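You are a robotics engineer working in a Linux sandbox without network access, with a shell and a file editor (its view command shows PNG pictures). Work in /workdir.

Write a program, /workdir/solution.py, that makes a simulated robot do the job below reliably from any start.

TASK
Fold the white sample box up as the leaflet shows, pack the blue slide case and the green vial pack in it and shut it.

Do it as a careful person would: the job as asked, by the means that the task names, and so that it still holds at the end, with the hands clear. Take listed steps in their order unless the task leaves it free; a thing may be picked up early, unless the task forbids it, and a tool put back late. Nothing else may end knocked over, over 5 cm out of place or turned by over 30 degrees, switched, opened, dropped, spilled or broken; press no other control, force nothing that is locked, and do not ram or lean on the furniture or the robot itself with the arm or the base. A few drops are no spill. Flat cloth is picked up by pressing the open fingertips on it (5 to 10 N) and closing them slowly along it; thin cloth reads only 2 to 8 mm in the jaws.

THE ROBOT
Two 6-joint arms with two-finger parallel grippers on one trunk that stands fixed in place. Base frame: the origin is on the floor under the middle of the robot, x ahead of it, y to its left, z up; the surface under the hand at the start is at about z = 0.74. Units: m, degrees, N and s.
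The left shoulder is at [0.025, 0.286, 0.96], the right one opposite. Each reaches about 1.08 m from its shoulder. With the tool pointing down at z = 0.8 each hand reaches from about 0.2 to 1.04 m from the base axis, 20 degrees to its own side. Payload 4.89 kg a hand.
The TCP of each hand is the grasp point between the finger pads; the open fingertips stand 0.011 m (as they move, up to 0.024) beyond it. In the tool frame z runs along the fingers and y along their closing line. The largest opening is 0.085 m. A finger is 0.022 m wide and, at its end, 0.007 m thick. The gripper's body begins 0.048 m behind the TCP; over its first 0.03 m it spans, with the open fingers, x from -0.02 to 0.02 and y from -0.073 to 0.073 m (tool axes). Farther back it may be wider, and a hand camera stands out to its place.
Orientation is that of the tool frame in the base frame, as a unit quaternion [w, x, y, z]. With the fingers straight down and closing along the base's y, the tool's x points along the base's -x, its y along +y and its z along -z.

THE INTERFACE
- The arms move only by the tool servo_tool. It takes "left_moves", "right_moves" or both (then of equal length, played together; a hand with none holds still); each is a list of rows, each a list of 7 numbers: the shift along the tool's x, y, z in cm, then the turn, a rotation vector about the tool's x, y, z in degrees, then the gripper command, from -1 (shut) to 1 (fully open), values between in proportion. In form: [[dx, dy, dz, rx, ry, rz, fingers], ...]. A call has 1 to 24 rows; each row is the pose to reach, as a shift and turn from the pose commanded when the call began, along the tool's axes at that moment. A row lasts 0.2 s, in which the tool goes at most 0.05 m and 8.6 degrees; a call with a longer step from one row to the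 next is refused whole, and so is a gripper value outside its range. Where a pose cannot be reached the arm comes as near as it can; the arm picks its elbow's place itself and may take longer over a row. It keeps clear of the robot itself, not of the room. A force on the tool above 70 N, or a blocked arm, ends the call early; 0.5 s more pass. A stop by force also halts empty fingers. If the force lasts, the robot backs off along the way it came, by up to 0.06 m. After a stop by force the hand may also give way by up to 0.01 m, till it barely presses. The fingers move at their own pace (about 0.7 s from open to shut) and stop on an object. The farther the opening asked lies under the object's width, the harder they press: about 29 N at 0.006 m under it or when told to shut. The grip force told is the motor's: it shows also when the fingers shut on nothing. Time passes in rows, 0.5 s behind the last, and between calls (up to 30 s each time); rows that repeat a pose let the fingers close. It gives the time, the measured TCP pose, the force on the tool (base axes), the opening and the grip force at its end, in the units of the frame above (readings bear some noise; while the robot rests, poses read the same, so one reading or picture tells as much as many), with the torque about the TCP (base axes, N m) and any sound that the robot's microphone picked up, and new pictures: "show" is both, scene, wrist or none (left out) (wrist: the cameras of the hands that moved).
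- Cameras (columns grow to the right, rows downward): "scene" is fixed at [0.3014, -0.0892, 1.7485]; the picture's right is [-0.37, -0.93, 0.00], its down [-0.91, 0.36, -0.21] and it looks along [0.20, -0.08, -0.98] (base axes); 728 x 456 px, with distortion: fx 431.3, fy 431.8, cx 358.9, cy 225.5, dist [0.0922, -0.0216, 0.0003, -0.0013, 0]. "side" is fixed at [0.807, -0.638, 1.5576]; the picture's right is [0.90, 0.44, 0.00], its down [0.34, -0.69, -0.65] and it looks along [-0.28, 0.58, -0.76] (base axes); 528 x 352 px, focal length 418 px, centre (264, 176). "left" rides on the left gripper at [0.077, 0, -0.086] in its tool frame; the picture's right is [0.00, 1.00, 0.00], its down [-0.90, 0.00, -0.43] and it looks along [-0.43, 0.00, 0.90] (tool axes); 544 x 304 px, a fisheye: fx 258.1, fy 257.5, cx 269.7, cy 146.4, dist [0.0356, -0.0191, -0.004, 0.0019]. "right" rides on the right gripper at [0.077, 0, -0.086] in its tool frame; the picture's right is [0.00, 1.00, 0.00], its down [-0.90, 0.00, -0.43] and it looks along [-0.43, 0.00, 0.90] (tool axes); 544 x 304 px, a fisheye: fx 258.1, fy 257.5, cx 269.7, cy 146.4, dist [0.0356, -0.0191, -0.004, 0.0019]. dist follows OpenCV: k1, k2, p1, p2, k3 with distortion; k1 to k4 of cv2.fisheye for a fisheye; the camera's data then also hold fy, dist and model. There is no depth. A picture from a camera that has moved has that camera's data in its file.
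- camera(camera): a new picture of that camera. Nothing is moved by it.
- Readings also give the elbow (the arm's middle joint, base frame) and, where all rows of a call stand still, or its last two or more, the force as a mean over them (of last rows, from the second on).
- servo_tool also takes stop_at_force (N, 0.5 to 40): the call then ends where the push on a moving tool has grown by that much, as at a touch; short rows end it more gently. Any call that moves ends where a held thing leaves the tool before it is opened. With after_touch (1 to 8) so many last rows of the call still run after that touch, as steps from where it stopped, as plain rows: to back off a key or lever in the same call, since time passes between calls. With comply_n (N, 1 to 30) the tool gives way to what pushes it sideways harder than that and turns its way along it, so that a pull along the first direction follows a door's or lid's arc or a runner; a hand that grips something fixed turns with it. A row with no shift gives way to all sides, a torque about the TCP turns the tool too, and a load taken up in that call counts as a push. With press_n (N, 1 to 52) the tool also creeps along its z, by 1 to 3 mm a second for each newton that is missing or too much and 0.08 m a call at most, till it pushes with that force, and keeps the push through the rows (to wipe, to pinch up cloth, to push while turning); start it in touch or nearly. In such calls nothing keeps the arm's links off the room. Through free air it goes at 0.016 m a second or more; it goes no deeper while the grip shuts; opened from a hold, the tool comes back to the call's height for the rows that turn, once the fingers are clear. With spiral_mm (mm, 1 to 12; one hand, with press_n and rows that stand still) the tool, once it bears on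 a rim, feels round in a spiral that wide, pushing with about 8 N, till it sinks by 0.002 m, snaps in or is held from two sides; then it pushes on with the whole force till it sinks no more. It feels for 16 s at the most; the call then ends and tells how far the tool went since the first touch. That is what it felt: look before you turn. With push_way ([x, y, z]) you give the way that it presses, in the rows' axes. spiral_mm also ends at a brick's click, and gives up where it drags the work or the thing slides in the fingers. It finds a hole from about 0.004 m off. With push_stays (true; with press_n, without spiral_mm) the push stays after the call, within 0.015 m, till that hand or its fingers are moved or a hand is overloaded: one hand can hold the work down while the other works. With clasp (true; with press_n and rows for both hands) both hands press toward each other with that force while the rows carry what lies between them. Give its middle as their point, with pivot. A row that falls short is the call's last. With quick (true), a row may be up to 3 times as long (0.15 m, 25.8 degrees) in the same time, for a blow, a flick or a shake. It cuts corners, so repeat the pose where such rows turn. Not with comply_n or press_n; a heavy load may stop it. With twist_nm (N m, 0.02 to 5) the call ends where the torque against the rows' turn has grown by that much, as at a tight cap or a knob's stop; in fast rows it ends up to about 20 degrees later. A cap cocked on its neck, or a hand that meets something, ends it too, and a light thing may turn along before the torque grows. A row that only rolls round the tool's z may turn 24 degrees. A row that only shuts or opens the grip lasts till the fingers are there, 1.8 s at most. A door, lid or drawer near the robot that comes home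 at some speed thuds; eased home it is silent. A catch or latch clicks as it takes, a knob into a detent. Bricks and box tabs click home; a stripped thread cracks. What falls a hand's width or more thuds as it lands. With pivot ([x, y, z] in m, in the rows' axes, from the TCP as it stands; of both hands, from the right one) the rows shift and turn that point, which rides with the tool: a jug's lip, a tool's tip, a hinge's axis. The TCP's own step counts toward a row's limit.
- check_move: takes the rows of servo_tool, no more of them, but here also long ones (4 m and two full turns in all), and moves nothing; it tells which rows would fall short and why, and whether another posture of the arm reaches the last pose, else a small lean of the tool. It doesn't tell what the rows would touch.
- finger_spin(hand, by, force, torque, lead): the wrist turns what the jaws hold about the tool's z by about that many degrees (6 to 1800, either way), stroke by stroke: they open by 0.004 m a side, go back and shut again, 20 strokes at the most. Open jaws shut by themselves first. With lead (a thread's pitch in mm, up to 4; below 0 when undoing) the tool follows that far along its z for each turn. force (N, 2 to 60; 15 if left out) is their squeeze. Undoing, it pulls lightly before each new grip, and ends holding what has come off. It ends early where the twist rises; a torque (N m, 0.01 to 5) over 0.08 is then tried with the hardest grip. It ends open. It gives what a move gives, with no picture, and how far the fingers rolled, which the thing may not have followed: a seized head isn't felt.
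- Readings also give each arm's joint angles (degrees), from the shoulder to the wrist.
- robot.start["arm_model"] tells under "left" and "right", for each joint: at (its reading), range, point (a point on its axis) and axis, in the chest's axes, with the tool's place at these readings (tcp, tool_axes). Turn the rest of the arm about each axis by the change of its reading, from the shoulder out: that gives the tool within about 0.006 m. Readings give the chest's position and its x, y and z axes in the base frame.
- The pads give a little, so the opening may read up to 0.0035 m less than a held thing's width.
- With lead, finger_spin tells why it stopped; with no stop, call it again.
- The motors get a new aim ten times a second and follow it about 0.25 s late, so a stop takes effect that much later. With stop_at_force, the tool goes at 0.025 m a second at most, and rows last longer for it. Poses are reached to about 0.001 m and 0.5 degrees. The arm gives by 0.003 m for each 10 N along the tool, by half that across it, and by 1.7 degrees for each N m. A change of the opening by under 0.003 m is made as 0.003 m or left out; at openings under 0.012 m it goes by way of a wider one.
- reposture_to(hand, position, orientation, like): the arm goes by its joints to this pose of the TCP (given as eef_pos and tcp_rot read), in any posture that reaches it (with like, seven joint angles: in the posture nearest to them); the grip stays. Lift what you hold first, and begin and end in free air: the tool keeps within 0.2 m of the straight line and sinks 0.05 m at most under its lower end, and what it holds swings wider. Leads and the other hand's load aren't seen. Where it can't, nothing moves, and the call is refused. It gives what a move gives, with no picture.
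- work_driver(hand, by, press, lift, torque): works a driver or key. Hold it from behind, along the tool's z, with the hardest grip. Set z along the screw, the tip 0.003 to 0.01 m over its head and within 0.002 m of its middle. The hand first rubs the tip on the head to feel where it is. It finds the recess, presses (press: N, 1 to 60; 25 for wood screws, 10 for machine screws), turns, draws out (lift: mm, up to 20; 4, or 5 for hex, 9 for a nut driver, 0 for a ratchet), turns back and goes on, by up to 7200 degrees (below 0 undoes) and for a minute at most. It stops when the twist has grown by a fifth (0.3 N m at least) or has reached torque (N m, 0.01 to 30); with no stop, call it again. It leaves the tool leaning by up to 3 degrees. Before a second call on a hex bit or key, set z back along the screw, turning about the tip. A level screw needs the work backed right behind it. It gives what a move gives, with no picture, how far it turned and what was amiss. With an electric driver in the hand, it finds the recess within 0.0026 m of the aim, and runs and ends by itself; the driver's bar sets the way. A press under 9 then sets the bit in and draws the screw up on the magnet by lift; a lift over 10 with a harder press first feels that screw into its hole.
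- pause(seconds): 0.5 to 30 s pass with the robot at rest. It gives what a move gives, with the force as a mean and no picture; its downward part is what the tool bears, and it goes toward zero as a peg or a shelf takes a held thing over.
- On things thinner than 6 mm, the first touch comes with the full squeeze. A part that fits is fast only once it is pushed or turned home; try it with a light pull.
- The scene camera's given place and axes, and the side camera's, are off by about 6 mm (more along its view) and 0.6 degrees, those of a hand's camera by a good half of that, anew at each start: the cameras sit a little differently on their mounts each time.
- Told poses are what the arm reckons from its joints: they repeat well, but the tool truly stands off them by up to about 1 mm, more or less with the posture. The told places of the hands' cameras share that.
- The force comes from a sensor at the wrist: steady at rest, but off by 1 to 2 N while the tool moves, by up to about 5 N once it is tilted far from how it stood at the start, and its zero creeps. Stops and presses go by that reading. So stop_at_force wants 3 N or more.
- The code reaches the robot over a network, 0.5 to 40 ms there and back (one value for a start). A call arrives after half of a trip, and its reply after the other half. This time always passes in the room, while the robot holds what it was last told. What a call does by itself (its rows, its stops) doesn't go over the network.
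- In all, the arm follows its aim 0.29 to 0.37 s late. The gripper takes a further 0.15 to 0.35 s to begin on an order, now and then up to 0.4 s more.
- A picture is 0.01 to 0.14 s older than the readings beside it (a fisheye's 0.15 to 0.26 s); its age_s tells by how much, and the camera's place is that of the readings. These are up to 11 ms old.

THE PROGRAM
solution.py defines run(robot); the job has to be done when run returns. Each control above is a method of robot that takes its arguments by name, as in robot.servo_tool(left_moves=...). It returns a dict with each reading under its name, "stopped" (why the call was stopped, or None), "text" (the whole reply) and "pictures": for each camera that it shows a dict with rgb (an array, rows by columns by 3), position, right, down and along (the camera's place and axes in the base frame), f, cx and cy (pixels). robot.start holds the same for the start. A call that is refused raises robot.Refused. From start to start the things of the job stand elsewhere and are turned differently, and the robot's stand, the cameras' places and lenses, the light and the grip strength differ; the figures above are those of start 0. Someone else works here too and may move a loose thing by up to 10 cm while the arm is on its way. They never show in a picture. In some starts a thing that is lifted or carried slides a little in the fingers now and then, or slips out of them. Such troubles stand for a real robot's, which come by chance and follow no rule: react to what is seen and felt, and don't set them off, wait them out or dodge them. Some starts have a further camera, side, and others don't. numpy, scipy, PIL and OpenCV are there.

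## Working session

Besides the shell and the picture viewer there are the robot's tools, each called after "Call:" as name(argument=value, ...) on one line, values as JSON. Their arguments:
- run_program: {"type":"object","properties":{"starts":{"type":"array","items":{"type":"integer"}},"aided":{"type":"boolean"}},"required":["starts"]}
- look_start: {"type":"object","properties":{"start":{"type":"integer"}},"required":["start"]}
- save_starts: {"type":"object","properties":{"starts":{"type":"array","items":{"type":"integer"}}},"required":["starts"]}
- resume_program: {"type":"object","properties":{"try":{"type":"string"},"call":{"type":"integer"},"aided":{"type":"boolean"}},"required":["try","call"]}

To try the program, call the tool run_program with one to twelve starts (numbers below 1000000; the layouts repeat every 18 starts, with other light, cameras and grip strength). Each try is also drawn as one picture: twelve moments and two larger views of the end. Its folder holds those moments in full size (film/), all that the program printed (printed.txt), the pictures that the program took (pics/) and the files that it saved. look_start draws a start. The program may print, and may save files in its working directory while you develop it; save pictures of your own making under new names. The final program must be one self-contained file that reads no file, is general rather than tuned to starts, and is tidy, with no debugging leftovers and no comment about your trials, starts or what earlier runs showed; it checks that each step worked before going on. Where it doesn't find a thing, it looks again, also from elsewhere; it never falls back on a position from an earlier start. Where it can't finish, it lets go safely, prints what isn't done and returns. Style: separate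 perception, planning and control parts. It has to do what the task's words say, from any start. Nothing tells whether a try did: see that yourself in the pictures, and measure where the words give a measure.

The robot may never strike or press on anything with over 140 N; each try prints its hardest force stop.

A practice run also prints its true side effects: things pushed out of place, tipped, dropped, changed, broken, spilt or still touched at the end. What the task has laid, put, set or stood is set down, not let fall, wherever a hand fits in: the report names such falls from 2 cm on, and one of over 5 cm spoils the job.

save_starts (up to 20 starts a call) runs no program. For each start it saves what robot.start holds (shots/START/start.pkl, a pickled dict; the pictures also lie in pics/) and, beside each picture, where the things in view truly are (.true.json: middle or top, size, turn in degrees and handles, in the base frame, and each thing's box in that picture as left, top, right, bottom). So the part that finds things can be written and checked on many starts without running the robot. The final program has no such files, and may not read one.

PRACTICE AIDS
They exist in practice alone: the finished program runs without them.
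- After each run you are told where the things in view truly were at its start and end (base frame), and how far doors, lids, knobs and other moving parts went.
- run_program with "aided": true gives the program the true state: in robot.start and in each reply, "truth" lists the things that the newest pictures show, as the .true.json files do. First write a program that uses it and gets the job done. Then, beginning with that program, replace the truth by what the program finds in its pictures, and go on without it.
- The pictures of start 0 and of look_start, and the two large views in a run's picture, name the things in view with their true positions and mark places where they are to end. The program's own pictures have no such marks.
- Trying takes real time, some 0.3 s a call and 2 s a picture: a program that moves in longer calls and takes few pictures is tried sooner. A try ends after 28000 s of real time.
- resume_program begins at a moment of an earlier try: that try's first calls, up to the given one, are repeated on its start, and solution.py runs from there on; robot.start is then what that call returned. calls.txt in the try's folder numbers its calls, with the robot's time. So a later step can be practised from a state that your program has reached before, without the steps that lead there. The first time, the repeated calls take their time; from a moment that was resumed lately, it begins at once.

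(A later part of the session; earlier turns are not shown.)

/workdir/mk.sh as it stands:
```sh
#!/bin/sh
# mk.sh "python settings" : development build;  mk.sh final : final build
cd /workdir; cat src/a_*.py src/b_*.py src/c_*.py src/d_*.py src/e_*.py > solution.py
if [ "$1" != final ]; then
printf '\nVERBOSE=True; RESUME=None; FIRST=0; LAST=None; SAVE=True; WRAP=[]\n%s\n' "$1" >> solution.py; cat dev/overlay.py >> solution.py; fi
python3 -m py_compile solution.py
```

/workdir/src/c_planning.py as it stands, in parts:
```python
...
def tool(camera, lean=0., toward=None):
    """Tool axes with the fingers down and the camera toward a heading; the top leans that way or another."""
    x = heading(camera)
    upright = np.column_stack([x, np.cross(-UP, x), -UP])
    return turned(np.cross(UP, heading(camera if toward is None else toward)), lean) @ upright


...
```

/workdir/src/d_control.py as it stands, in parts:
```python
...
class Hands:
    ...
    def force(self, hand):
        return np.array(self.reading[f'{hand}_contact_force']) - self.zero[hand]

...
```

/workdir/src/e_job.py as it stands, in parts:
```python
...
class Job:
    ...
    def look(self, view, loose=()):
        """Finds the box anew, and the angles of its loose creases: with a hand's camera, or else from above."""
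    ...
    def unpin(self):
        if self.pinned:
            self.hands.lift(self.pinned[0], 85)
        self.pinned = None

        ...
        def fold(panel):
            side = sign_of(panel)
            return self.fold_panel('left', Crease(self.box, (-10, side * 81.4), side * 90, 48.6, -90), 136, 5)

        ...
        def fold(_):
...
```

```bash
cd /workdir; cat src/c_planning.py src/d_control.py
```

```text
# ----------------------------------------------------------------------------- planning

WORK_YAW = -90.
WORK_Y = 10.
GRIP_HEIGHT = 4.    # of the fingertips above a held item's underside
LOW, OVER_WALL = 26., 64.    # of a carried item's underside above the table

# How a hand holds the box down: the hand, its u, the way it leans, how far, and its force.
PIN_FROM_BACK = ('right', 25, 0, 35, 38)
PIN_FROM_FRONT = ('left', -15, 180, 35, 25)
PIN_ON_LID = ('left', 145, 180, 25, 38)

# From where a hand's camera looks at the box: the hand and its fingertips' u and z.
VIEW_OF_FRONT = ('left', -70, 170)
VIEW_OF_TRAY = ('left', -10, 190)
VIEW_OF_BACK = ('right', 150, 215)
VIEW_OF_LID = ('right', 250, 150)


def tool(camera, lean=0., toward=None):
    """Tool axes with the fingers down and the camera toward a heading; the top leans that way or another."""
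    x = heading(camera)
    upright = np.column_stack([x, np.cross(-UP, x), -UP])
    return turned(np.cross(UP, heading(camera if toward is None else toward)), lean) @ upright


def viewpoint(box, u, z):
    """The pose in which a hand's camera looks straight down on the box's middle line."""
    return box.pose((u, 35, z), tool(-90, 20, 90))


def wrist_heading(direction):
    """Of a direction and its opposite, the one that puts the camera on the robot's side of the hand."""
    return 180 + wrapped(direction - 180, 180)


def nearer_hand(frame):
    return 'left' if frame.y > 0 else 'right'


def hull(points):
    return cv2.convexHull(np.float32(points)[:, :2].copy())


def clearance(item, frame, areas):
    rim = [(u * item.length / 2, v * item.width / 2, 0) for u in np.linspace(-1, 1, 5) for v in (-1, 1)]
    return min(-cv2.pointPolygonTest(area, (x, y), True) for area in areas for x, y, _ in frame.world(rim))


class Room:
    """The free part of the table, between its near edge and the leaflet, and the place to fold the blank in it."""

    def __init__(self, near, far, blank, items):
        things = [footprint(box_solids({}), blank)] + [footprint(item.solids, frame) for item, frame in items.items()]
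        self.near, self.far = min(near, np.vstack(things)[:, 0].min()), far
        nearest, farthest = self.near + 165, far - 230
        self.place = Frame(np.clip(540, nearest, farthest) if nearest < farthest else (nearest + farthest) / 2, WORK_Y, WORK_YAW)

    def is_in_place(self, blank):
        return abs(blank.x - self.place.x) < 18 and blank.is_near(self.place, 35, 5)

    def path(self, blank):
        """The frames that the blank goes through to its place, keeping off the leaflet."""
        start, end = blank.world(BLANK_MIDDLE), self.place.world(BLANK_MIDDLE)
        turn = wrapped(self.place.yaw - blank.yaw)
        path = []
        for part in np.linspace(0, 1, 25):
            x, y, _ = start + (end - start) * part
            frame = Frame(x, y, blank.yaw + turn * part).moved(-BLANK_MIDDLE[0], 0)
            frame.x -= max(0, footprint(box_solids({}), frame)[:, 0].max() - self.far + 30) * min(1, part * 12)
            path.append(frame)
        return path

    @staticmethod
    def needed_areas(path):
        """Convex areas that the blank and the fingers sweep along a path, and that the hands need at its end."""
        swept = [hull(frame.world(np.vstack([corners_of(box_solids({})), *prism(strip(-55, 165, 55, 165), 0)]))) for frame in path]
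        around = (strip(-225, 90, -140, 155), strip(-140, 155, 260, 155), strip(260, 155, 330, 60), strip(330, 45, 480, 45))
        return swept + [hull(path[-1].world(prism(outline, 0)[0])) for outline in around]

    def parking_place(self, item, items, areas):
        """The nearest spot where the item is out of the way and can be picked up again."""
        frame = items[item]
        others = [hull(footprint(other.solids, at)) for other, at in items.items() if other != item]
        spots = [Frame(x, y, frame.yaw) for x in np.arange(max(self.near + 80, 360), self.far - 90, 15)
                 for y in np.arange(200, 441, 15) * np.sign(frame.y)]
        spots.sort(key=lambda spot: np.linalg.norm(spot.origin - frame.origin))
        return max(spots, key=lambda spot: min(clearance(item, spot, areas), clearance(item, spot, others or areas) - 10, 30))


def clamp_stroke(path):
    """How to carry the blank by its side edges: the left hand's side, the cameras' heading and the part of the path within the wrists' range."""
    def within_range(camera):
        inside = [abs(wrapped(frame.yaw + camera - 180)) <= 120 for frame in path]
        return path[:(inside + [False]).index(False)]

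    camera = max((-90, 90), key=lambda camera: len(within_range(camera)))
    stroke = within_range(camera)
    return (1 if cos_sin(stroke[len(stroke) // 2].yaw)[0] > 0 else -1), camera, stroke


def way_into_box(box, start):
    """Low points that lead from a place on the table round the raised lid to the side of the tray."""
    u, v, _ = box.local(start.origin)
    if u < 0:
        return [box.world(np.array([u, v, 0]) * min(1, 190 / np.hypot(u, v)))]
    side = np.copysign(170, v)
    return [box.world(point) for point in ((u, np.copysign(max(abs(v), 170), v), 0), (0, side, 0))]


def packing_place(item, box, packed):
    """A place on the tray's floor with room for the fingers, or else on top of what is in the way."""
    others = [hull(footprint(other.solids, frame)) for other, frame in packed.items()]
    for v in sorted(range(-36, 37, 2), key=lambda v: abs(v - item.packed_v)):
        spot = box.moved(1.5, v, 0, CARD)
        if not others or clearance(item, spot, others) > 11:
            return spot
    (other, frame), = packed.items()
    return box.moved(1.5, np.clip(box.local(frame.origin)[1], -30, 30), 0, CARD + other.height)


def lies_inside(item, frame, box):
    u, v, _ = box.local(frame.world(corners_of(item.solids))).T
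    return -66 < u.min() and u.max() < 69 and np.abs(v).max() < 75


class Crease:
    """Poses of the shut fingers in the plane across a crease, given by their leading corner.

    r runs outward from the crease and z up from the table. A lean tips the hand outward.
    """

    def __init__(self, box, point, out, length, camera):
        self.box, self.length, self.axes = box, length, tool(camera)
        self.point, self.out = np.array([*point, 0.]), heading(out)

    def at(self, r, z, lean=0., opening=0.):
        tilt = turned(np.cross(UP, self.out), lean)
        return self.box.pose(self.point + self.out * r + UP * z + FINGER_HALF * tilt @ self.out, tilt @ self.axes, opening)

    def behind(self, angle, radius, drop=0., lean=0.):
        """The corner on the back of the panel when that is folded to the angle."""
        c, s = cos_sin(angle)
        return self.at(radius * c + CARD / 2 * s, CARD / 2 * (1 - c) + radius * s - drop, lean)

    def place_of(self, tip):
        offset = self.box.local(tip) - self.point
        return offset @ self.out - FINGER_HALF, offset[2]

    def along(self, force, angle):
        c, s = cos_sin(angle)
        return force @ self.box.axes @ (self.out * c + UP * s)


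def ear_pose(box, end, side, angle, z=14., gap=0.):
    """The shut fingers behind an ear; end is -1 for the front and 1 for the back."""
    c, s = cos_sin(angle)
    along, normal = np.array([end * c, -side * s, 0]), np.array([end * s, side * c, 0])
    thickness = FINGER_HALF * abs(c) + 16 * abs(s)
    return box.pose(np.array([end * 68.3, side * 82.5, z]) + along * 40 + normal * (CARD / 2 + thickness + gap), tool(-90))


def straddle(box, first, second, v=0.):
    """The open hand with its two fingertips' inner edges at these (u, z) points."""
    first, second = np.array(first, float), np.array(second, float)
    (u, z), (du, dz) = (first + second) / 2, second - first
    lean = np.degrees(np.arctan2(dz, abs(du)))
    return box.pose((u, v, z), tool(-90, lean, 180 if du > 0 else 0), np.hypot(du, dz))


def behind_lid(wall, lid, radius, flap=None):
    """(r, z) from the back wall's crease of a point on the outside of the lid, or of its flap."""
    point, angle = np.array([0, CARD / 2]) + 47.9 * cos_sin(wall), wall + lid
    if flap is not None:
        point, angle = point + 133.1 * cos_sin(angle), angle + flap
    return point + radius * cos_sin(angle) + CARD / 2 * cos_sin(angle - 90)


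def on_lid(slope, radius=55):
    """(u, z) of a point on top of the lid when the back wall stands and the lid is open by that slope."""
    r, z = behind_lid(90, 90 - slope, radius)
    return 71.3 + r, z


# ----------------------------------------------------------------------------- control

FINGER_HALF = 11.
WIDE = 85.


class Slipped(Failed):
    """What a hand carried has left it."""


def finger_reach(opening):
    """How far the fingertips stand beyond the tool's centre point."""
    return np.sqrt(57.15 ** 2 - (opening / 2 - 5.5) ** 2) - 33.2


class Hands:
    """Moves the arms. A pose is (point between the fingertips, tool axes, opening)."""

    def __init__(self, robot):
        self.robot, self.reading = robot, robot.start
        self.aim = {hand: self.tcp(hand) for hand in SIDES}
        self.opening = {hand: min(WIDE, self.width(hand)) for hand in SIDES}
        self.zero = {hand: np.zeros(3) for hand in SIDES}
        self.adrift = set()
        self.clicks = 0

    def tcp(self, hand):
        w, x, y, z = self.reading[f'{hand}_tcp_rot']
        return np.array(self.reading[f'{hand}_eef_pos']) * 1000, Rotation.from_quat([x, y, z, w]).as_matrix()

    def tip(self, hand):
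        point, axes = self.tcp(hand)
        return point + axes[:, 2] * finger_reach(self.opening[hand])

    def pose(self, hand):
        point, axes = self.aim[hand]
        return point + axes[:, 2] * finger_reach(self.opening[hand]), axes, self.opening[hand]

    def width(self, hand):
        return self.reading[f'{hand}_width'] * 1000

    def force(self, hand):
        return np.array(self.reading[f'{hand}_contact_force']) - self.zero[hand]

    def tare(self, hand):
        self.zero[hand] = self.zero[hand] + self.force(hand)

    def note(self, reading):
        self.reading = reading
        self.clicks += reading['text'].partition('heard')[2].count('click')

    def wait(self, seconds):
        self.note(self.robot.pause(seconds=seconds))

    def between(self, hand, poses, step, turn):
        """The poses, with more between them so that none is farther than a step from the last."""
        path = [self.pose(hand)]
        for point, axes, opening in poses:
            legs = [(point, axes)]
            first, last = (np.degrees(np.arctan2(a[1, 0], a[0, 0])) % 360 for a in (path[-1][1], axes))
            if abs(last - first) > 120:
                legs.insert(0, ((path[-1][0] + point) / 2, tool((first + last) / 2)))
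            for end, end_axes in legs:
                start, start_axes, _ = path[-1]
                spin = Rotation.from_matrix(start_axes.T @ end_axes).as_rotvec(degrees=True)
                count = int(np.ceil(max(np.linalg.norm(end - start) / step, np.linalg.norm(spin) / turn, .01) - 1e-6))
                path += [(start + (end - start) * k / count, start_axes @ turned(spin, k / count), opening)
                         for k in range(1, count + 1)]
        return path[1:]

    def rows(self, hand, path):
        start, start_axes = self.aim[hand]
        rows = []
        for point, axes, opening in path:
            point = point - axes[:, 2] * finger_reach(opening)
            spin = Rotation.from_matrix(start_axes.T @ axes).as_rotvec(degrees=True)
            rows.append([float(value) for value in (*(point - start) @ start_axes / 10, *spin, 2 * opening / WIDE - 1)])
            self.aim[hand], self.opening[hand] = (point, axes), opening
        return rows

    def play(self, paths, **options):
        """Runs the paths together. Returns why they were stopped, or None."""
        count = max(map(len, paths.values()))
        for first in range(0, count, 24):
            moves = {f'{hand}_moves': self.rows(hand, (path + path[-1:] * count)[first:min(first + 24, count)])
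                     for hand, path in paths.items()}
            self.note(self.robot.servo_tool(**moves, **options))
            stopped = self.reading['stopped']
            for hand in paths:
                gap = np.linalg.norm(self.tcp(hand)[0] - self.aim[hand][0])
                if gap > 22 and not (stopped or options or hand in self.adrift):
                    stopped = f'the {hand} hand fell short'
                if stopped or 'press_n' in options or gap > 22:
                    self.aim[hand] = self.tcp(hand)
                    self.adrift.add(hand)
                elif np.linalg.norm(self.force(hand)) < 2.5 and (hand in self.adrift or gap > 2):
                    self.aim[hand] = self.tcp(hand)
                    self.adrift.discard(hand)
            if stopped:
                return stopped
        return None

    def go(self, hand, *poses, step=35., turn=8., rest=0, **options):
        path = self.between(hand, poses, step, turn)
        stopped = self.play({hand: path + path[-1:] * rest}, **options)
        if stopped:
            raise (Slipped if 'held thing' in stopped else Failed)(stopped)

    def go_on(self, hand, *poses, **options):
        """Like go, for open fingers between which card comes and goes."""
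        for pose in poses:
            for _ in range(4):
                try:
                    self.go(hand, pose, **options)
                    break
                except Slipped:
                    continue

    def go_both(self, poses, step=35., **options):
        stopped = self.play({hand: self.between(hand, path, step, 8.) for hand, path in poses.items()}, **options)
        if stopped:
            raise Failed(stopped)

    def feel(self, hand, pose, newtons, step=1.2):
        """Goes slowly toward the pose; tells whether something was met."""
        return bool(self.play({hand: self.between(hand, [pose], step, 8.)}, stop_at_force=newtons))

    def lift(self, hand, rise):
        """Goes straight up into free air, from a press too."""
        point, axes, opening = self.pose(hand)
        self.go_on(hand, (point + UP * rise, axes, opening), rest=1)
        self.aim[hand] = self.tcp(hand)
        self.adrift.discard(hand)

    def back_out(self, hand):
        """Lets go of what the fingers pinch, and draws them back the way they point."""
        self.aim[hand] = self.tcp(hand)
        if 2 < self.width(hand) and self.opening[hand] < self.width(hand) - 2:
            self.grip(hand, min(self.width(hand) + 12, WIDE))
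        point, axes, opening = self.pose(hand)
        self.go_on(hand, (point - axes[:, 2] * np.clip(TABLE + 150 - point[2], 1, 100), axes, opening))
        self.lift(hand, 10)

    def grip(self, hand, opening):
        """Changes the opening while the wrist stays where it is."""
        point, axes = self.aim[hand]
        self.go_on(hand, (point + axes[:, 2] * finger_reach(opening), axes, opening), rest=3)

    def press(self, hand, newtons, *poses, stays=True, **options):
        """Presses straight down, on the spot or all along the poses."""
        way = [float(value) for value in -UP @ self.aim[hand][1]]
        self.go(hand, *poses or [self.pose(hand)], rest=0 if poses else 4,
                press_n=newtons, push_way=way, push_stays=stays, **options)
```

```bash
cd /workdir; cat src/e_job.py
```

```text
# ----------------------------------------------------------------------------- the job

ATTEMPTS = 4


def both(panel, value):
    return {f'{side} {panel}': value for side in SIDES}


def sign_of(panel):
    return SIDES[panel.split()[0]]


class Job:
    """The steps of the job. Each one looks first, so it can be begun again after a mishap."""

    def __init__(self, robot):
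        self.hands, self.eyes = Hands(robot), Eyes(robot)
        self.room = None
        self.box = None
        self.folds = dict.fromkeys(PANELS, 0.)
        self.loose = ()
        self.pinned = None
        self.load = None
        self.packed = {}

    def steps(self):
        return [('make room for the blank', self.make_room),
                ('fold the sides up', self.fold_sides),
                ('fold the front ears in', self.fold_front_ears),
                ('raise the front wall', self.raise_front_wall),
                ('roll the inner wall in and click its tabs home', self.lock_front_wall),
                ('fold the back ears in', self.fold_back_ears),
                ("crease the lid's wings and flap", self.crease_lid),
                ('raise the back wall and the lid', self.raise_lid),
                ('pack the slide case and the vial pack', self.pack),
                ('shut the lid', self.shut_lid)]

    def let_go(self):
        self.pinned = None
        if self.load:
            self.put_back(*self.load)
        for hand in SIDES:
            self.hands.back_out(hand)
        self.step_aside()

    # Looking

    def step_aside(self, *hands):
        """Takes the hands up and out of the scene camera's way."""
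        paths = {}
        for hand in hands or SIDES:
            point, axes, opening = self.hands.pose(hand)
            above = np.array([point[0], point[1], max(point[2], TABLE + 200)])
            paths[hand] = [(above, axes, opening), (np.array([400, 520 * SIDES[hand], TABLE + 250]), tool(180), 0.)]
        self.hands.go_both(paths)

    def shot_from(self, hand, *poses):
        self.hands.go(hand, *poses, rest=2)
        return self.eyes.take(hand)

    def overview(self):
        """Shots of the whole table: first from the scene camera, then from the hands."""
        self.step_aside()
        yield self.eyes.take('scene')
        for hand, side in SIDES.items():
            shots = [self.shot_from(hand, (np.array([x, side * y, TABLE + 320]), tool(180), 0.)) for x, y in ((400, 330), (540, 330), (500, 60))]
            self.step_aside(hand)
            yield from shots

    def survey(self, wanted):
        """Finds the box and the wanted items; returns the items' frames."""
        fit, items = None, dict.fromkeys(wanted)
        for shot in self.overview():
            fit = fit or self.eyes.search_box(shot, self.folds, self.loose)
            items = {item: frame or self.eyes.find_item(item, shot) for item, frame in items.items()}
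            if fit and all(items.values()):
                self.box = fit.frame
                return items
        raise Failed(f"the {next((item.name for item in items if not items[item]), 'box')} was not found")

    def look(self, view, loose=()):
        """Finds the box anew, and the angles of its loose creases: with a hand's camera, or else from above."""
        self.loose = tuple(loose)
        shot = self.shot_from(view[0], viewpoint(self.box, *view[1:]))
        fit = self.eyes.find_box(shot, self.box, self.folds, self.loose)
        if fit is None:
            self.unpin()
            shot = next(self.overview())
            fit = self.eyes.find_box(shot, self.box, self.folds, self.loose)
        if fit is None or not fit.frame.is_near(self.box, 20, 8):
            raise Failed('the box is not where it was')
        self.box, self.folds = fit.frame, fit.folds
        return shot

    def calibrate(self):
        """Measures the flat blank, the cameras' errors and the free room."""
        for _ in range(ATTEMPTS):
            self.survey(())
            shots = [self.eyes.take('scene')]
            above = self.box.world((40, 0, 200))
            for hand in SIDES:
                shots += [self.shot_from(hand, (above, tool(180 + turn * SIDES[hand]), 0.)) for turn in (90, 0, -90)]
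                self.step_aside(hand)
            if self.eyes.calibrate(shots, self.box):
                items = self.survey(ITEMS)
                self.room = Room(*self.eyes.free_depth(self.eyes.take('scene'), self.box), self.box, items)
                return
        raise Failed('the blank was not recognised from near by')

    # Making room

    def make_room(self):
        """Moves the items out of the way and, while it is flat, brings the blank to its place."""
        if self.room is None:
            self.calibrate()
        for _ in range(10):
            items = self.survey([item for item in ITEMS if item not in self.packed])
            must_slide = max(self.folds.values()) < 20 and not self.room.is_in_place(self.box)
            path = self.room.path(self.box) if must_slide else [self.box]
            areas = self.room.needed_areas(path)
            in_the_way = [item for item, frame in items.items() if clearance(item, frame, areas) < 8]
            if in_the_way:
                self.park(in_the_way[0], items, areas)
            elif must_slide:
                self.slide_blank(path)
            else:
                return
        raise Failed('no room could be made round the box')

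    def park(self, item, items, areas):
        hand, spot = nearer_hand(items[item]), self.room.parking_place(item, items, areas)
        frame = self.pick(hand, item, items[item])
        self.carry(hand, [frame.origin, spot.origin], LOW)
        self.set_down(hand, item, spot, LOW)

    def slide_blank(self, path):
        """Slides the blank over the table between both hands' open fingertips."""
        hands = self.hands
        left_side, camera, path = clamp_stroke(path)

        def poses(frames, gap, z):
            return {hand: [frame.pose((0, left_side * side * (130 + FINGER_HALF + gap), z), tool(camera), WIDE) for frame in frames]
                    for hand, side in SIDES.items()}

        hands.go_both(poses(path[:1], 10, 130))
        hands.go_both(poses(path[:1], 10, 8))
        hands.go_both(poses(path[:1], 10, .8), 2.5)
        hands.go_both(poses(path[:1], -.7, .8), 2.5)
        hands.go_both(poses(path, -.7, .8))
        hands.go_both(poses(path[-1:], 6, .8), 4.)
        hands.go_both(poses(path[-1:], 6, 80))

    # Carrying

    def pick(self, hand, item, frame):
        """Grips the item across its width, looking again till it is seen to lie still. Returns where it lay."""
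        hands, opening = self.hands, item.width + 26

        def pose(z):
            return frame.pose((0, 0, z), tool(wrist_heading(frame.yaw) - frame.yaw), opening)

        hands.go(hand, pose(200))
        for _ in range(ATTEMPTS):
            expected, frame = frame, self.eyes.find_item(item, self.shot_from(hand, pose(75)), frame, frame.z)
            if frame is None:
                break
            if frame.is_near(expected, 10, 8, 180):
                hands.go(hand, pose(50), pose(item.height + 6))
                if hands.feel(hand, pose(GRIP_HEIGHT + finger_reach(item.width) - finger_reach(opening)), 6, 4.):
                    break
                hands.grip(hand, item.width - 7)
                if abs(hands.width(hand) - item.width + 1) > 4:
                    break
                self.load = hand, item, frame
                return frame
        raise Failed(f'the {item.name} was not gripped')

    def carry(self, hand, places, height, camera=None):
        """Takes the held item over the places with its underside at that height."""
        _, axes, opening = self.hands.pose(hand)
        poses = [(np.array([x, y, TABLE + height + GRIP_HEIGHT]), axes, opening) for x, y, _ in places]
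        turn = [] if camera is None else [(poses[-1][0], tool(camera), opening)]
        self.hands.go(hand, *poses, *turn)

    def set_down(self, hand, item, target, height):
        """Takes the held item to the target at that height and sets it down, however it has shifted in the fingers."""
        hands = self.hands
        point, axes, opening = hands.pose(hand)
        held = self.eyes.find_item(item, self.eyes.take(hand), Frame(*point[:2], 0), point[2] - GRIP_HEIGHT)
        shift = np.clip((held.origin - point) @ axes[:, 0], -35, 35) if held else 0.
        place = target.origin - axes[:, 0] * shift
        self.carry(hand, [point, place], height)
        if not hands.feel(hand, (place + UP * (GRIP_HEIGHT + 8), axes, opening), 8, 5.):
            hands.feel(hand, (place, axes, opening), 8)
        if hands.tip(hand)[2] > target.z + item.height + 4:
            raise Failed(f'the {item.name} met something on its way down')
        self.load = None
        hands.grip(hand, item.width + 6)
        hands.lift(hand, 80)

    def put_back(self, hand, item, frame):
        """Sets an item that is still in the fingers down where it was taken from."""
        self.load = None
        if self.hands.width(hand) > item.width - 5:
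            self.carry(hand, [self.hands.tip(hand), *way_into_box(self.box, frame)[::-1], frame.origin], OVER_WALL)
            self.set_down(hand, item, frame, LOW)

    # Folding

    def pin(self, hand, u, toward, lean, newtons):
        """Holds the box down with one hand's shut fingers, unless they do so already."""
        hands, axes = self.hands, tool(toward, lean)
        if self.pinned == (hand, u) and hands.force(hand)[2] > newtons / 2:
            return
        self.unpin()
        touch = CARD + FINGER_HALF * cos_sin(lean)[1]
        hands.go(hand, *[self.box.pose((u, 0, z), axes) for z in (90, touch + 12, touch + 4)])
        hands.feel(hand, self.box.pose((u, 0, touch - 4), axes), 4)
        hands.press(hand, newtons)
        self.pinned = hand, u

    def unpin(self):
        if self.pinned:
            self.hands.lift(self.pinned[0], 85)
        self.pinned = None

    def fold_till(self, least, fold, pin, view, also_loose=()):
        """Folds the panels one by one till a look shows each of them at its least angle.

        fold(panel) returns the angle at which the panel should come to rest.
        """
        for _ in range(2 * len(least) + 1):
            self.look(view, [*also_loose, *least])
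            short = [panel for panel, angle in least.items() if self.folds[panel] < angle]
            if not short:
                return
            self.pin(*pin)
            self.folds[short[0]] = fold(short[0])
        raise Failed(f'the {short[0]} did not stay folded')

    def pry(self, hand, crease, angles, push=13.):
        """Lifts a panel by pushing on its edge, if that lies on the table, so that a finger will fit under it."""
        hands, length = self.hands, crease.length
        hands.go(hand, *[crease.at(length + 7, z) for z in (70, 12, 4)])
        hands.tare(hand)
        for _ in range(3):
            hands.feel(hand, crease.at(length + 7, -4), 3, .8)
            floor = crease.place_of(hands.tip(hand))[1] - .3
            if floor < 1.2:
                break
        r = length + 1
        for _ in range(7):
            hands.go(hand, crease.at(r, floor), step=3., rest=1)
            force = crease.along(hands.force(hand), 0)
            if force > push - 2.5:
                break
            r -= np.clip((push - force) * .33, .7, 3.5)
        else:
            return
        error = crease.place_of(hands.tip(hand))[0] - length
        crease.point, r = crease.point + crease.out * error, r - error
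        for last, angle in zip((0, *angles), angles):
            hands.go(hand, crease.behind((last + angle) / 2, r, -floor), crease.behind(angle, r, -floor))
            force = crease.along(hands.force(hand), angle)
            if force < 2:
                break
            r -= np.clip((push - force) * .3, -2, 2.5)

    def fold_panel(self, hand, crease, over, seconds):
        """Folds a panel past its angle and holds it there, since the card springs back."""
        hands, length = self.hands, crease.length
        self.pry(hand, crease, (3, 10, 19, 29, 40))
        hands.go(hand, crease.behind(36, length + 2), crease.at(length + 6, .6 * length), crease.at(length + 6, 2.5))
        up = [crease.behind(angle, length - 2, np.interp(angle, [14, 35], [.19 * length, 9])) for angle in range(14, 90, 8)]
        down = [crease.behind(angle, length - 11) for angle in np.linspace(90, over, (over - 90) // 8 + 2)]
        hands.go(hand, *up, *down, rest=1)
        hands.wait(seconds)
        hands.go(hand, *down[::-1], crease.at(.7 * length, length - 11), crease.at(.7 * length, 75))
        return over * REST_SHARE

    def fold_ear(self, hand, end, side, over):
        hands = self.hands
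        hands.go(hand, ear_pose(self.box, end, side, 0, 75, 14), ear_pose(self.box, end, side, 0, gap=14))
        arc = [ear_pose(self.box, end, side, angle) for angle in np.linspace(0, over, 16)]
        hands.go(hand, *arc)
        hands.wait(4)
        hands.go(hand, *arc[:5:-1], ear_pose(self.box, end, side, 60, 75))
        return over * REST_SHARE

    def fold_sides(self):
        def fold(panel):
            side = sign_of(panel)
            return self.fold_panel('left', Crease(self.box, (-10, side * 81.4), side * 90, 48.6, -90), 136, 5)

        self.fold_till(both('side', 65), fold, PIN_FROM_BACK, VIEW_OF_FRONT)

    def fold_front_ears(self):
        self.fold_till(both('front ear', 60), lambda panel: self.fold_ear('left', -1, sign_of(panel), 160),
                       PIN_FROM_BACK, VIEW_OF_FRONT, both('side', 0))

    def raise_front_wall(self):
        hands = self.hands

        def fold(_):
            hands.go('left', self.box.pose((-190, 0, 110), tool(180)))
            crease = Crease(self.box, (-122, 0), 180, 51, 180)
            if self.folds['front wall'] < 12:
                self.pry('left', crease, (3, 10, 19, 28, 37, 46))
                hands.wait(2)
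                hands.go('left', crease.behind(42, 53))
            hands.go('left', crease.at(59, 30), crease.at(63, 12, 30))
            crease = Crease(self.box, (-71.8, 0), 180, 101.2, 180)
            hands.go('left', *[crease.behind(angle, np.interp(angle, [10, 30, 60, 90], [97, 93, 88, 85]),
                                             np.interp(angle, [10, 30, 90], [6, 8, 0]), np.interp(angle, [30, 90], [30, 10]))
                               for angle in (10, 20, 30, 42, 54, 66, 78, 90)], step=8.)
            hands.wait(2)
            hands.go('left', crease.at(30, 80), crease.at(95, 75), crease.at(110, 130))
            self.folds.update({'wall top': 7, 'inner wall': 11})
            return 40

        self.fold_till({'front wall': 28}, fold, PIN_FROM_BACK, VIEW_OF_FRONT, both('side', 0))

    def lock_front_wall(self):
        self.unpin()
        for _ in range(3):
            if self.hands.clicks >= 2:
                self.folds.update({**both('side', 89.5), 'front wall': 90, 'wall top': 90, 'inner wall': 90})
            self.look(VIEW_OF_FRONT, ['front wall', *both('side', 0)])
            if self.hands.clicks >= 2 and self.folds['front wall'] > 80:
                return
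            self.roll_inner_wall()
            self.seat_tabs()
        raise Failed('the tabs did not click home')

    def roll_inner_wall(self):
        """The right hand holds a side upright while the left one turns the inner wall in and pinches it to the front wall.

        The inner finger rises as it closes, so that it does not drag the tabs onto the floor.
        """
        hands, box, axes = self.hands, self.box, tool(0, 30)
        hands.go('right', box.pose((20, -88, 75), axes, 50), rest=2)
        hands.go('right', box.pose((20, -88, 16), axes, 50))
        hands.go_on('right', *[box.pose((20, v, 16), axes, opening) for v, opening in ((-85, 30), (-81.4, 12), (-81.4, 0))], step=1.5, rest=1)
        hands.press('right', 15)
        approach = [((-215, 120), (-182, 155)), ((-215, 50), (-182, 85)), ((-205, 22), (-172, 57)), ((-153, 27), (-120, 62)),
                    ((-115, 42), (-82, 77)), ((-88, 46), (-55, 82))]
        roll = [((-77, 42), (-43, 77)), ((-76, 30), (-39, 66)), ((-75, 22), (-38, 56)), ((-75, 19), (-39, 47)),
                ((-74.5, 17), (-40, 36)), ((-74, 17), (-42, 24)), ((-76, 16), (-45, 12)), ((-75, 16), (-53, 14)), ((-74, 16), (-60, 16))]
        hands.go('left', *[straddle(box, *tips, -30) for tips in approach])
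        hands.go_on('left', *[straddle(box, *tips, -30) for tips in roll], step=4., turn=3.)
        hands.go_on('left', box.pose((-68.5, -30, 17), tool(-90)), rest=4)
        self.folds.update({'front wall': 50, 'wall top': 40, 'inner wall': 60})
        hands.grip('right', 30)
        hands.lift('right', 75)

    def seat_tabs(self):
        """Presses on the top of the pinched wall and eases the pinch, so that the tabs slip into their slots."""
        hands, box, axes = self.hands, self.box, tool(0, 20, 45)
        hands.go('right', box.pose((-20, 60, 90), axes), box.pose((-70, 60, 75), axes), box.pose((-70, 60, 62), axes))
        hands.feel('right', box.pose((-70, 60, 48), axes), 4)
        hands.press('right', 45)
        hands.grip('left', 16)
        hands.lift('right', 50)
        hands.go('right', box.pose((60, 60, 120), tool(-90)), box.pose((150, 0, 170), tool(-90)))
        hands.grip('left', 30 if hands.clicks >= 2 else WIDE)
        hands.lift('left', 100)

    def fold_back_ears(self):
        self.fold_till(both('back ear', 60), lambda panel: self.fold_ear('right', 1, sign_of(panel), 166),
                       PIN_FROM_FRONT, VIEW_OF_BACK)

    def crease_lid(self):
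        def fold(panel):
            if panel != 'flap':
                side = sign_of(panel)
                return self.fold_panel('right', Crease(self.box, (208, side * 77.1), side * 90, 40, -90), 156, 5)
            self.hands.go('right', self.box.pose((300, 0, 90), tool(0)))
            return self.fold_panel('right', Crease(self.box, (252.6, 0), 0, 40, 0), 92, 2)

        self.fold_till({**both('wing', 70), 'flap': 30}, fold, PIN_ON_LID, VIEW_OF_LID)

    def raise_lid(self):
        hands = self.hands

        def fold(_):
            crease = Crease(self.box, (71.6, 0), 0, 181, 0)
            hands.go('right', crease.at(225, 190), crease.at(225, 70, 35))
            if self.folds['back wall'] < 10:
                hands.go('right', crease.at(215, 17, 35), crease.at(196, 17, 35))
                arc = [behind_lid(wall, lid, 19, 55) for wall, lid in ((8, 7), (16, 10), (24, 12), (34, 12), (46, 12))]
                hands.go('right', *[crease.at(*point, 35) for point in arc], step=10.)
                hands.wait(3)
                hands.go('right', *[crease.at(*behind_lid(wall, 10, 19, 50), 35) for wall in (36, 26, 16)], crease.at(225, 70, 40))
            hands.go('right', crease.at(215, 22, 45), crease.at(150, 22, 45))
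            arc = [behind_lid(wall, 10, radius) - (0, drop) for wall, radius, drop in ((25, 95, 8), (45, 75, 0), (70, 55, 0), (91, 45, 0))]
            hands.go('right', *[crease.at(*point, 45) for point in arc], step=10.)
            hands.wait(4)
            hands.go('right', *[crease.at(r, z, lean) for r, z, lean in ((30, 90, 45), (100, 70, 45), (200, 70, 45), (260, 120, 20), (240, 220, 0))])
            return 43

        self.fold_till({'back wall': 30}, fold, PIN_FROM_FRONT, VIEW_OF_BACK)
        self.unpin()

    # Packing and shutting

    def is_packed(self, item, z):
        """Finds the box anew and tells whether the item lies flat in it, at that height."""
        frame = self.eyes.find_item(item, self.look(VIEW_OF_TRAY, ['back wall']), self.box, z)
        if frame and lies_inside(item, frame, self.box):
            self.packed[item] = frame
        return item in self.packed

    def put_in(self, item, target):
        box, frame = self.box, self.survey([item])[item]
        if not self.box.is_near(box, 12, 4):
            raise Failed('the box is not where it was')
        self.box, hand = box, nearer_hand(frame)
        frame = self.pick(hand, item, frame)
        camera = min((90, 270), key=lambda side: abs(side - wrist_heading(frame.yaw)))
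        self.carry(hand, [frame.origin, *way_into_box(box, frame)], LOW, camera + wrapped(box.yaw - camera, 180))
        self.set_down(hand, item, target, OVER_WALL)
        if hand != VIEW_OF_TRAY[0]:
            self.step_aside(hand)

    def pack(self):
        for item in ITEMS:
            if not self.is_packed(item, TABLE + CARD):
                target = packing_place(item, self.box, self.packed)
                self.put_in(item, target)
                if not self.is_packed(item, target.z):
                    raise Failed(f'the {item.name} does not lie in the box')

    def shut_lid(self):
        self.look(VIEW_OF_TRAY, ['back wall', 'lid'])
        self.tuck_lid_in()
        self.folds.update({**both('wing', 89), 'back wall': 88, 'lid': 92, 'flap': 88})
        self.look(VIEW_OF_TRAY, ['lid', 'back wall', *both('wing', 0), 'flap'])
        if self.folds['back wall'] + self.folds['lid'] < 173 or min(self.folds[panel] for panel in (*both('wing', 0), 'flap')) < 60:
            raise Failed('the lid did not stay shut')
        self.step_aside()

    def tuck_lid_in(self):
        """The right hand brings the back wall up and the lid down; the left one backs the box and guides the flap in."""
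        hands, box = self.hands, self.box
        front = Crease(box, (-73.3, 0), 180, 0, 180)
        hands.go('left', front.at(20, 110, 45, WIDE), front.at(12, 46, 45, WIDE), front.at(0, 46, 45, WIDE))
        hands.go('right', box.pose((330, 0, 200), tool(-90)), straddle(box, (320, 70), (283, 120)))
        hands.go_on('right', *[straddle(box, *tips) for tips in (((215, 45), (178, 95)), ((185, 40), (150, 90)), ((150, 48), (115, 98)))], step=15.)
        for slope, lower in ((90, (105, 53)), (70, (85, 48)), (55, (76, 42)), (44, (74.5, 37)), (34, (74.5, 33)), (24, (74.5, 30))):
            hands.go_on('right', straddle(box, lower, on_lid(slope)), step=8., turn=5.)
        hands.go('left', front.at(22, 50, 30), front.at(28, 72))
        hands.go('left', *[front.at(r, z) for r, z in ((15, 72), (9, 63), (3, 56), (-5, 56), (-13.5, 56))], step=4.)
        for slope in (17, 10):
            hands.go_on('right', straddle(box, (74.5, 25), on_lid(slope)), step=2., turn=2.)
        hands.go('left', front.at(10, 58), front.at(10, 100), front.at(-45, 100), front.at(-45, 75))
        hands.feel('left', front.at(-45, 50.5), 12, 3.)
        hands.wait(3)
        hands.go_on('right', straddle(box, (95, 35), (30, 85)), straddle(box, (150, 80), (85, 130)))
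        hands.lift('left', 60)
        self.step_aside('right')


def attempt(job, step, refused):
    """Does a step; after a mishap it lets go, looks round and begins the step again. Returns the last trouble, or None."""
    trouble = None
    for _ in range(ATTEMPTS):
        try:
            if trouble:
                job.let_go()
                job.make_room()
            step()
            return None
        except (Failed, refused) as error:
            trouble = error
    return trouble


def run(robot):
    job = Job(robot)
    steps = job.steps()
    for index, (_, step) in enumerate(steps):
        trouble = attempt(job, step, robot.Refused)
        if trouble:
            with suppress(Failed, robot.Refused):
                job.let_go()
            print(f'Stopped: {trouble}. Not done:', '; '.join(name for name, _ in steps[index:]))
            return
    print('The box is folded, packed and shut.')
```

```bash
cd /workdir; cat runs/046_start9/printed.txt; sed -n 1,200p runs/046_start9/trace.txt | cut -c1-220
```

```text
81s c43 !! the green vial pack was not gripped  box[-1, 0],0
142s c77 == 0  box[0, 1],-0
142s c77 DONE  box[0, 1],-0
== 0 make room for the blank
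c1 4s l [399.0, 519.4, 250.1] F[0.1, -0.4, 0.4] w0 r [400.2, -520.0, 249.7] F[0.1, 0.4, 0.5] w0 
  box scene share 1.00 err [-5.6, 2.7],-0.3 at 605,-194,-169 
c4 10s l [40.4, 0.2, 200.3] F[0.7, -0.2, 0.1] w0 
c6 14s l [40.2, 0.1, 200.3] F[0.6, -0.2, 0.0] w0 
c8 17s l [40.3, -0.1, 200.3] F[0.1, -0.3, -0.2] w0 
c10 22s l [71.2, -740.4, 249.7] F[-0.2, 0.4, 0.2] w0 
c11 26s r [40.5, -0.5, 199.6] F[0.1, 0.1, 0.7] w0 
c13 30s r [39.9, 0.0, 199.8] F[-0.0, -0.2, 0.9] w0 
c15 33s r [39.7, -0.2, 199.9] F[0.3, -0.3, 0.4] w0 
c17 36s r [261.7, 282.3, 250.0] F[-0.2, -1.2, 0.4] w0 
  calib err [0.6, -0.4],-0.1 {'scene': [-0.1, 6.2, -0.6, -0.0, 0.1, -0.2], 'left': [5.1, 0.5, 0.0, -0.6, -0.2, -0.1], 'right': [2.4, -0.0, 1.7, -0.1, -0.6, 0.0]}
c18 42s l [71.1, -740.4, 250.0] F[0.2, 0.9, 0.2] w0 r [261.6, 282.2, 249.9] F[-0.4, -1.2, 0.5] w0 
  box scene share 1.00 err [0.6, -0.4],-0.1 at 599,-193,-169 
  blue scene at 624,233,0,70 true [624.0, 234.0, 0.0] 70.0 tilt 0
  green scene at 500,-417,0,51 true [501.0, -417.0, 0.0] 51.0 tilt 0
c21 45s l [62.2, -737.6, 250.0] F[0.1, 0.8, -0.1] w0 r [256.3, 284.4, 249.9] F[-0.5, -1.0, 0.4] w0 
  box scene share 1.00 err [0.7, -0.4],-0.1 at 599,-193,-169 
  blue scene at 624,233,0,70 true [624.0, 234.0, 0.0] 70.0 tilt 0
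  green scene at 500,-417,0,50 true [501.0, -417.0, 0.0] 51.0 tilt 0
c23 50s l [-104.3, -412.6, 199.4] F[0.1, -0.2, -0.2] w65 
c24 52s l [-104.3, -413.2, 74.9] F[-0.1, -0.2, 0.3] w65 
  blue left at 623,234,0,70 true [624.0, 234.0, 0.0] 70.0 tilt 0
c26 53s l [-103.7, -414.3, 24.1] F[0.1, 0.3, 0.1] w65 
c27 54s l [-104.0, -414.1, 9.2] F[0.2, 0.5, 0.7] w65 
c28 56s l [-103.9, -414.1, 3.4] F[0.4, 0.2, 0.5] w39 
c29 58s l [-143.0, -479.1, 29.7] F[0.6, 0.4, -0.4] w39 
  blue left at 649,306,26,70 true [650.0, 305.0, 26.0] 70.0 tilt 0
c31 59s l [-143.4, -479.0, 29.8] F[0.3, 0.7, -0.4] w39 
c32 60s l [-142.9, -478.3, 11.7] F[0.1, 0.3, 0.3] w39 
c33 63s l [-143.2, -478.6, 3.5] F[1.8, -0.1, 7.4] w39 
c34 66s l [-143.2, -478.6, 5.1] F[0.1, 0.2, 0.2] w45 
c35 67s l [-143.2, -478.6, 81.8] F[0.2, 0.2, -0.1] w45 
c36 70s l [60.9, -737.2, 250.2] F[0.3, 0.3, 0.0] w0 r [256.4, 284.3, 250.0] F[-0.3, -0.3, 1.1] w0 
  box scene share 1.00 err [0.7, -0.4],-0.1 at 598,-193,-169 
  blue scene at 651,303,0,70 true [650.0, 305.0, 0.0] 70.0 tilt 0
  green scene at 500,-417,0,51 true [501.0, -417.0, 0.0] 51.0 tilt 0
c38 74s r [138.4, 201.1, 199.8] F[0.2, 0.2, 0.1] w76 
c39 76s r [138.8, 201.0, 75.2] F[-0.2, -0.6, 1.0] w76 
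  green right at 499,-417,0,51 true [501.0, -417.0, 0.0] 51.0 tilt 0
c41 78s r [139.3, 201.8, 23.6] F[-0.3, -0.1, 0.9] w76 
c42 79s r [139.4, 201.9, 10.4] F[0.5, -0.1, 1.2] w76 
c43 81s r [139.4, 201.9, 2.4] F[0.4, 0.0, 1.2] w43 
  !! the green vial pack was not gripped
c44 82s l [61.2, -737.8, 251.0] F[-0.1, 0.3, -0.1] w0 
c45 83s l [60.8, -738.0, 261.0] F[0.4, 0.5, -0.4] w0 
c46 84s r [139.7, 201.9, 102.6] F[-0.8, -0.7, 0.5] w43 
c47 86s r [139.6, 201.9, 112.9] F[0.4, -0.1, -0.1] w43 
c48 88s l [62.3, -737.3, 250.1] F[-0.0, 0.4, 0.4] w0 r [255.5, 284.4, 250.0] F[-0.4, 0.3, 0.3] w0 
c49 89s l [62.3, -737.3, 250.1] F[0.1, -0.0, 0.3] w0 r [256.0, 284.9, 250.0] F[-0.6, -0.6, 0.7] w0 
  box scene share 1.00 err [0.6, -0.4],-0.1 at 599,-193,-169 
  blue scene at 651,303,0,70 true [650.0, 305.0, 0.0] 70.0 tilt 0
  green scene at 563,-464,0,55 true [564.0, -464.0, 0.0] 56.0 tilt 0
c51 93s r [85.0, 259.9, 199.4] F[0.5, -0.8, 0.3] w76 
c52 95s r [85.5, 260.5, 74.6] F[-0.0, -0.1, 1.2] w76 
  green right at 563,-464,0,55 true [564.0, -464.0, 0.0] 56.0 tilt 0
c54 96s r [85.7, 260.3, 23.8] F[-0.3, -0.7, 1.3] w76 
c55 98s r [85.9, 260.3, 10.5] F[-0.2, -0.5, 0.4] w76 
c56 100s r [85.9, 260.2, 2.8] F[-0.3, -0.7, 0.6] w49 
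c57 102s r [-19.2, 255.8, 29.1] F[-0.2, -0.3, 0.2] w49 
  green right at 665,-438,26,55 true [666.0, -439.0, 26.0] 56.0 tilt 0
c59 103s r [-18.5, 256.8, 30.0] F[-0.1, -0.8, 0.1] w49 
c60 105s r [-18.3, 257.2, 11.3] F[-0.3, -0.4, 0.6] w49 
c61 108s r [-18.4, 257.1, 3.0] F[1.4, -0.6, 7.2] w49 
c62 110s r [-18.4, 257.1, 5.5] F[-0.3, 0.1, 0.5] w56 
c63 111s r [-17.9, 256.5, 81.9] F[-0.3, -0.1, 0.1] w56 
c64 115s l [62.3, -737.3, 250.1] F[0.2, 0.2, 0.1] w0 r [255.4, 284.2, 249.9] F[-0.6, -0.7, 0.4] w0 
  box scene share 1.00 err [0.6, -0.4],-0.1 at 599,-193,-169 
  blue scene at 650,303,0,70 true [650.0, 305.0, 0.0] 70.0 tilt 0
  green scene at 664,-441,0,55 true [665.0, -440.0, 0.0] 56.0 tilt 0
c66 120s l [1.7, -150.8, 129.1] F[0.1, -0.1, 0.0] w85 r [0.1, 151.2, 130.0] F[0.4, -0.4, 0.5] w85 
c67 122s l [0.8, -151.5, 6.7] F[0.1, 0.5, 0.4] w85 r [-0.3, 151.2, 7.9] F[-0.1, -0.4, 0.8] w85 
c68 123s l [0.5, -151.4, 0.4] F[0.3, -0.7, 1.7] w85 r [-0.4, 151.2, 1.6] F[-0.1, -0.4, 0.9] w85 
c69 125s l [0.7, -140.8, 0.4] F[-0.2, -2.4, 2.8] w85 r [-0.4, 140.2, 1.3] F[-0.0, 0.4, 0.4] w85 
c70 131s l [154.2, -237.8, 0.4] F[1.4, 0.5, 3.5] w85 r [-118.9, -169.4, 1.4] F[-2.4, 0.2, 1.3] w85 
c71 132s l [157.8, -236.9, 0.1] F[0.9, -0.4, 3.7] w85 r [-118.5, -183.5, 1.3] F[-1.4, 0.1, 0.4] w85 
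c72 133s l [164.3, -238.6, 0.3] F[-1.8, 0.7, 3.8] w85 r [-124.5, -182.4, 1.4] F[0.6, -0.4, 0.7] w85 
c73 134s l [165.4, -238.0, 78.3] F[0.7, 0.6, -0.5] w85 r [-125.0, -182.3, 80.7] F[-0.3, -0.6, 0.3] w85 
c74 139s l [62.7, -736.8, 251.4] F[0.3, 0.7, 0.2] w0 r [256.2, 284.6, 250.5] F[-0.1, -0.6, 0.2] w0 
  box scene share 1.00  at 539,-4,-91 
  blue scene at 651,303,0,70 true [650.0, 305.0, 0.0] 70.0 tilt 0
  green scene at 664,-441,0,55 true [665.0, -440.0, 0.0] 56.0 tilt 0
c76 142s l [-522.1, -146.7, 251.4] F[0.6, -0.2, 0.1] w0 r [517.4, -132.8, 250.7] F[-0.6, 0.3, 0.7] w0 
  box scene share 1.00  at 539,-4,-91 
  blue scene at 651,303,0,70 true [650.0, 305.0, 0.0] 70.0 tilt 0
  green scene at 664,-441,0,55 true [665.0, -440.0, 0.0] 56.0 tilt 0
```

```bash
cd /workdir; python3 - <<'E'
import re
p='src/e_job.py'; s=open(p).read()
old=s[s.index("    def pin(self, hand, u, toward"):s.index("        self.unpin()\n        touch")]
new='''    def is_pinned(self, pin):
        return self.pinned == pin and self.hands.force(pin[0])[2] > pin[-1] / 2

    def pin(self, pin):
        """Holds the box down with one hand's shut fingers."""
        hand, u, toward, lean, newtons = pin
        hands, axes = self.hands, tool(toward, lean)
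'''
s=s.replace(old,new).replace("        self.pinned = hand, u\n","        self.pinned = pin\n")
s=s.replace('''        for _ in range(2 * len(least) + 1):
            self.look(view, [*also_loose, *least])
            short = [panel for panel, angle in least.items() if self.folds[panel] < angle]
            if not short:
                return
            self.pin(*pin)
            self.folds[short[0]] = fold(short[0])
''','''        for _ in range(2 * len(least) + 2):
            self.look(view, [*also_loose, *least])
            short = [panel for panel, angle in least.items() if self.folds[panel] < angle]
            if not short:
                return
            if self.is_pinned(pin):
                self.folds[short[0]] = fold(short[0])
            else:
                self.pin(pin)
''')
open(p,'w').write(s)
E
./mk.sh "ATTEMPTS=3"; grep -n "def is_pinned" -A40 src/e_job.py | head -60
```

```text
212:    def is_pinned(self, pin):
213-        return self.pinned == pin and self.hands.force(pin[0])[2] > pin[-1] / 2
214-
215-    def pin(self, pin):
216-        """Holds the box down with one hand's shut fingers."""
217-        hand, u, toward, lean, newtons = pin
218-        hands, axes = self.hands, tool(toward, lean)
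219-        self.unpin()
220-        touch = CARD + FINGER_HALF * cos_sin(lean)[1]
221-        hands.go(hand, *[self.box.pose((u, 0, z), axes) for z in (90, touch + 12, touch + 4)])
222-        hands.feel(hand, self.box.pose((u, 0, touch - 4), axes), 4)
223-        hands.press(hand, newtons)
224-        self.pinned = pin
225-
226-    def unpin(self):
227-        if self.pinned:
228-            self.hands.lift(self.pinned[0], 85)
229-        self.pinned = None
230-
231-    def fold_till(self, least, fold, pin, view, also_loose=()):
232-        """Folds the panels one by one till a look shows each of them at its least angle.
233-
234-        fold(panel) returns the angle at which the panel should come to rest.
235-        """
236-        for _ in range(2 * len(least) + 2):
237-            self.look(view, [*also_loose, *least])
238-            short = [panel for panel, angle in least.items() if self.folds[panel] < angle]
239-            if not short:
240-                return
241-            if self.is_pinned(pin):
242-                self.folds[short[0]] = fold(short[0])
243-            else:
244-                self.pin(pin)
245-        raise Failed(f'the {short[0]} did not stay folded')
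246-
247-    def pry(self, hand, crease, angles, push=13.):
248-        """Lifts a panel by pushing on its edge, if that lies on the table, so that a finger will fit under it."""
249-        hands, length = self.hands, crease.length
250-        hands.go(hand, *[crease.at(length + 7, z) for z in (70, 12, 4)])
251-        hands.tare(hand)
252-        for _ in range(3):
```

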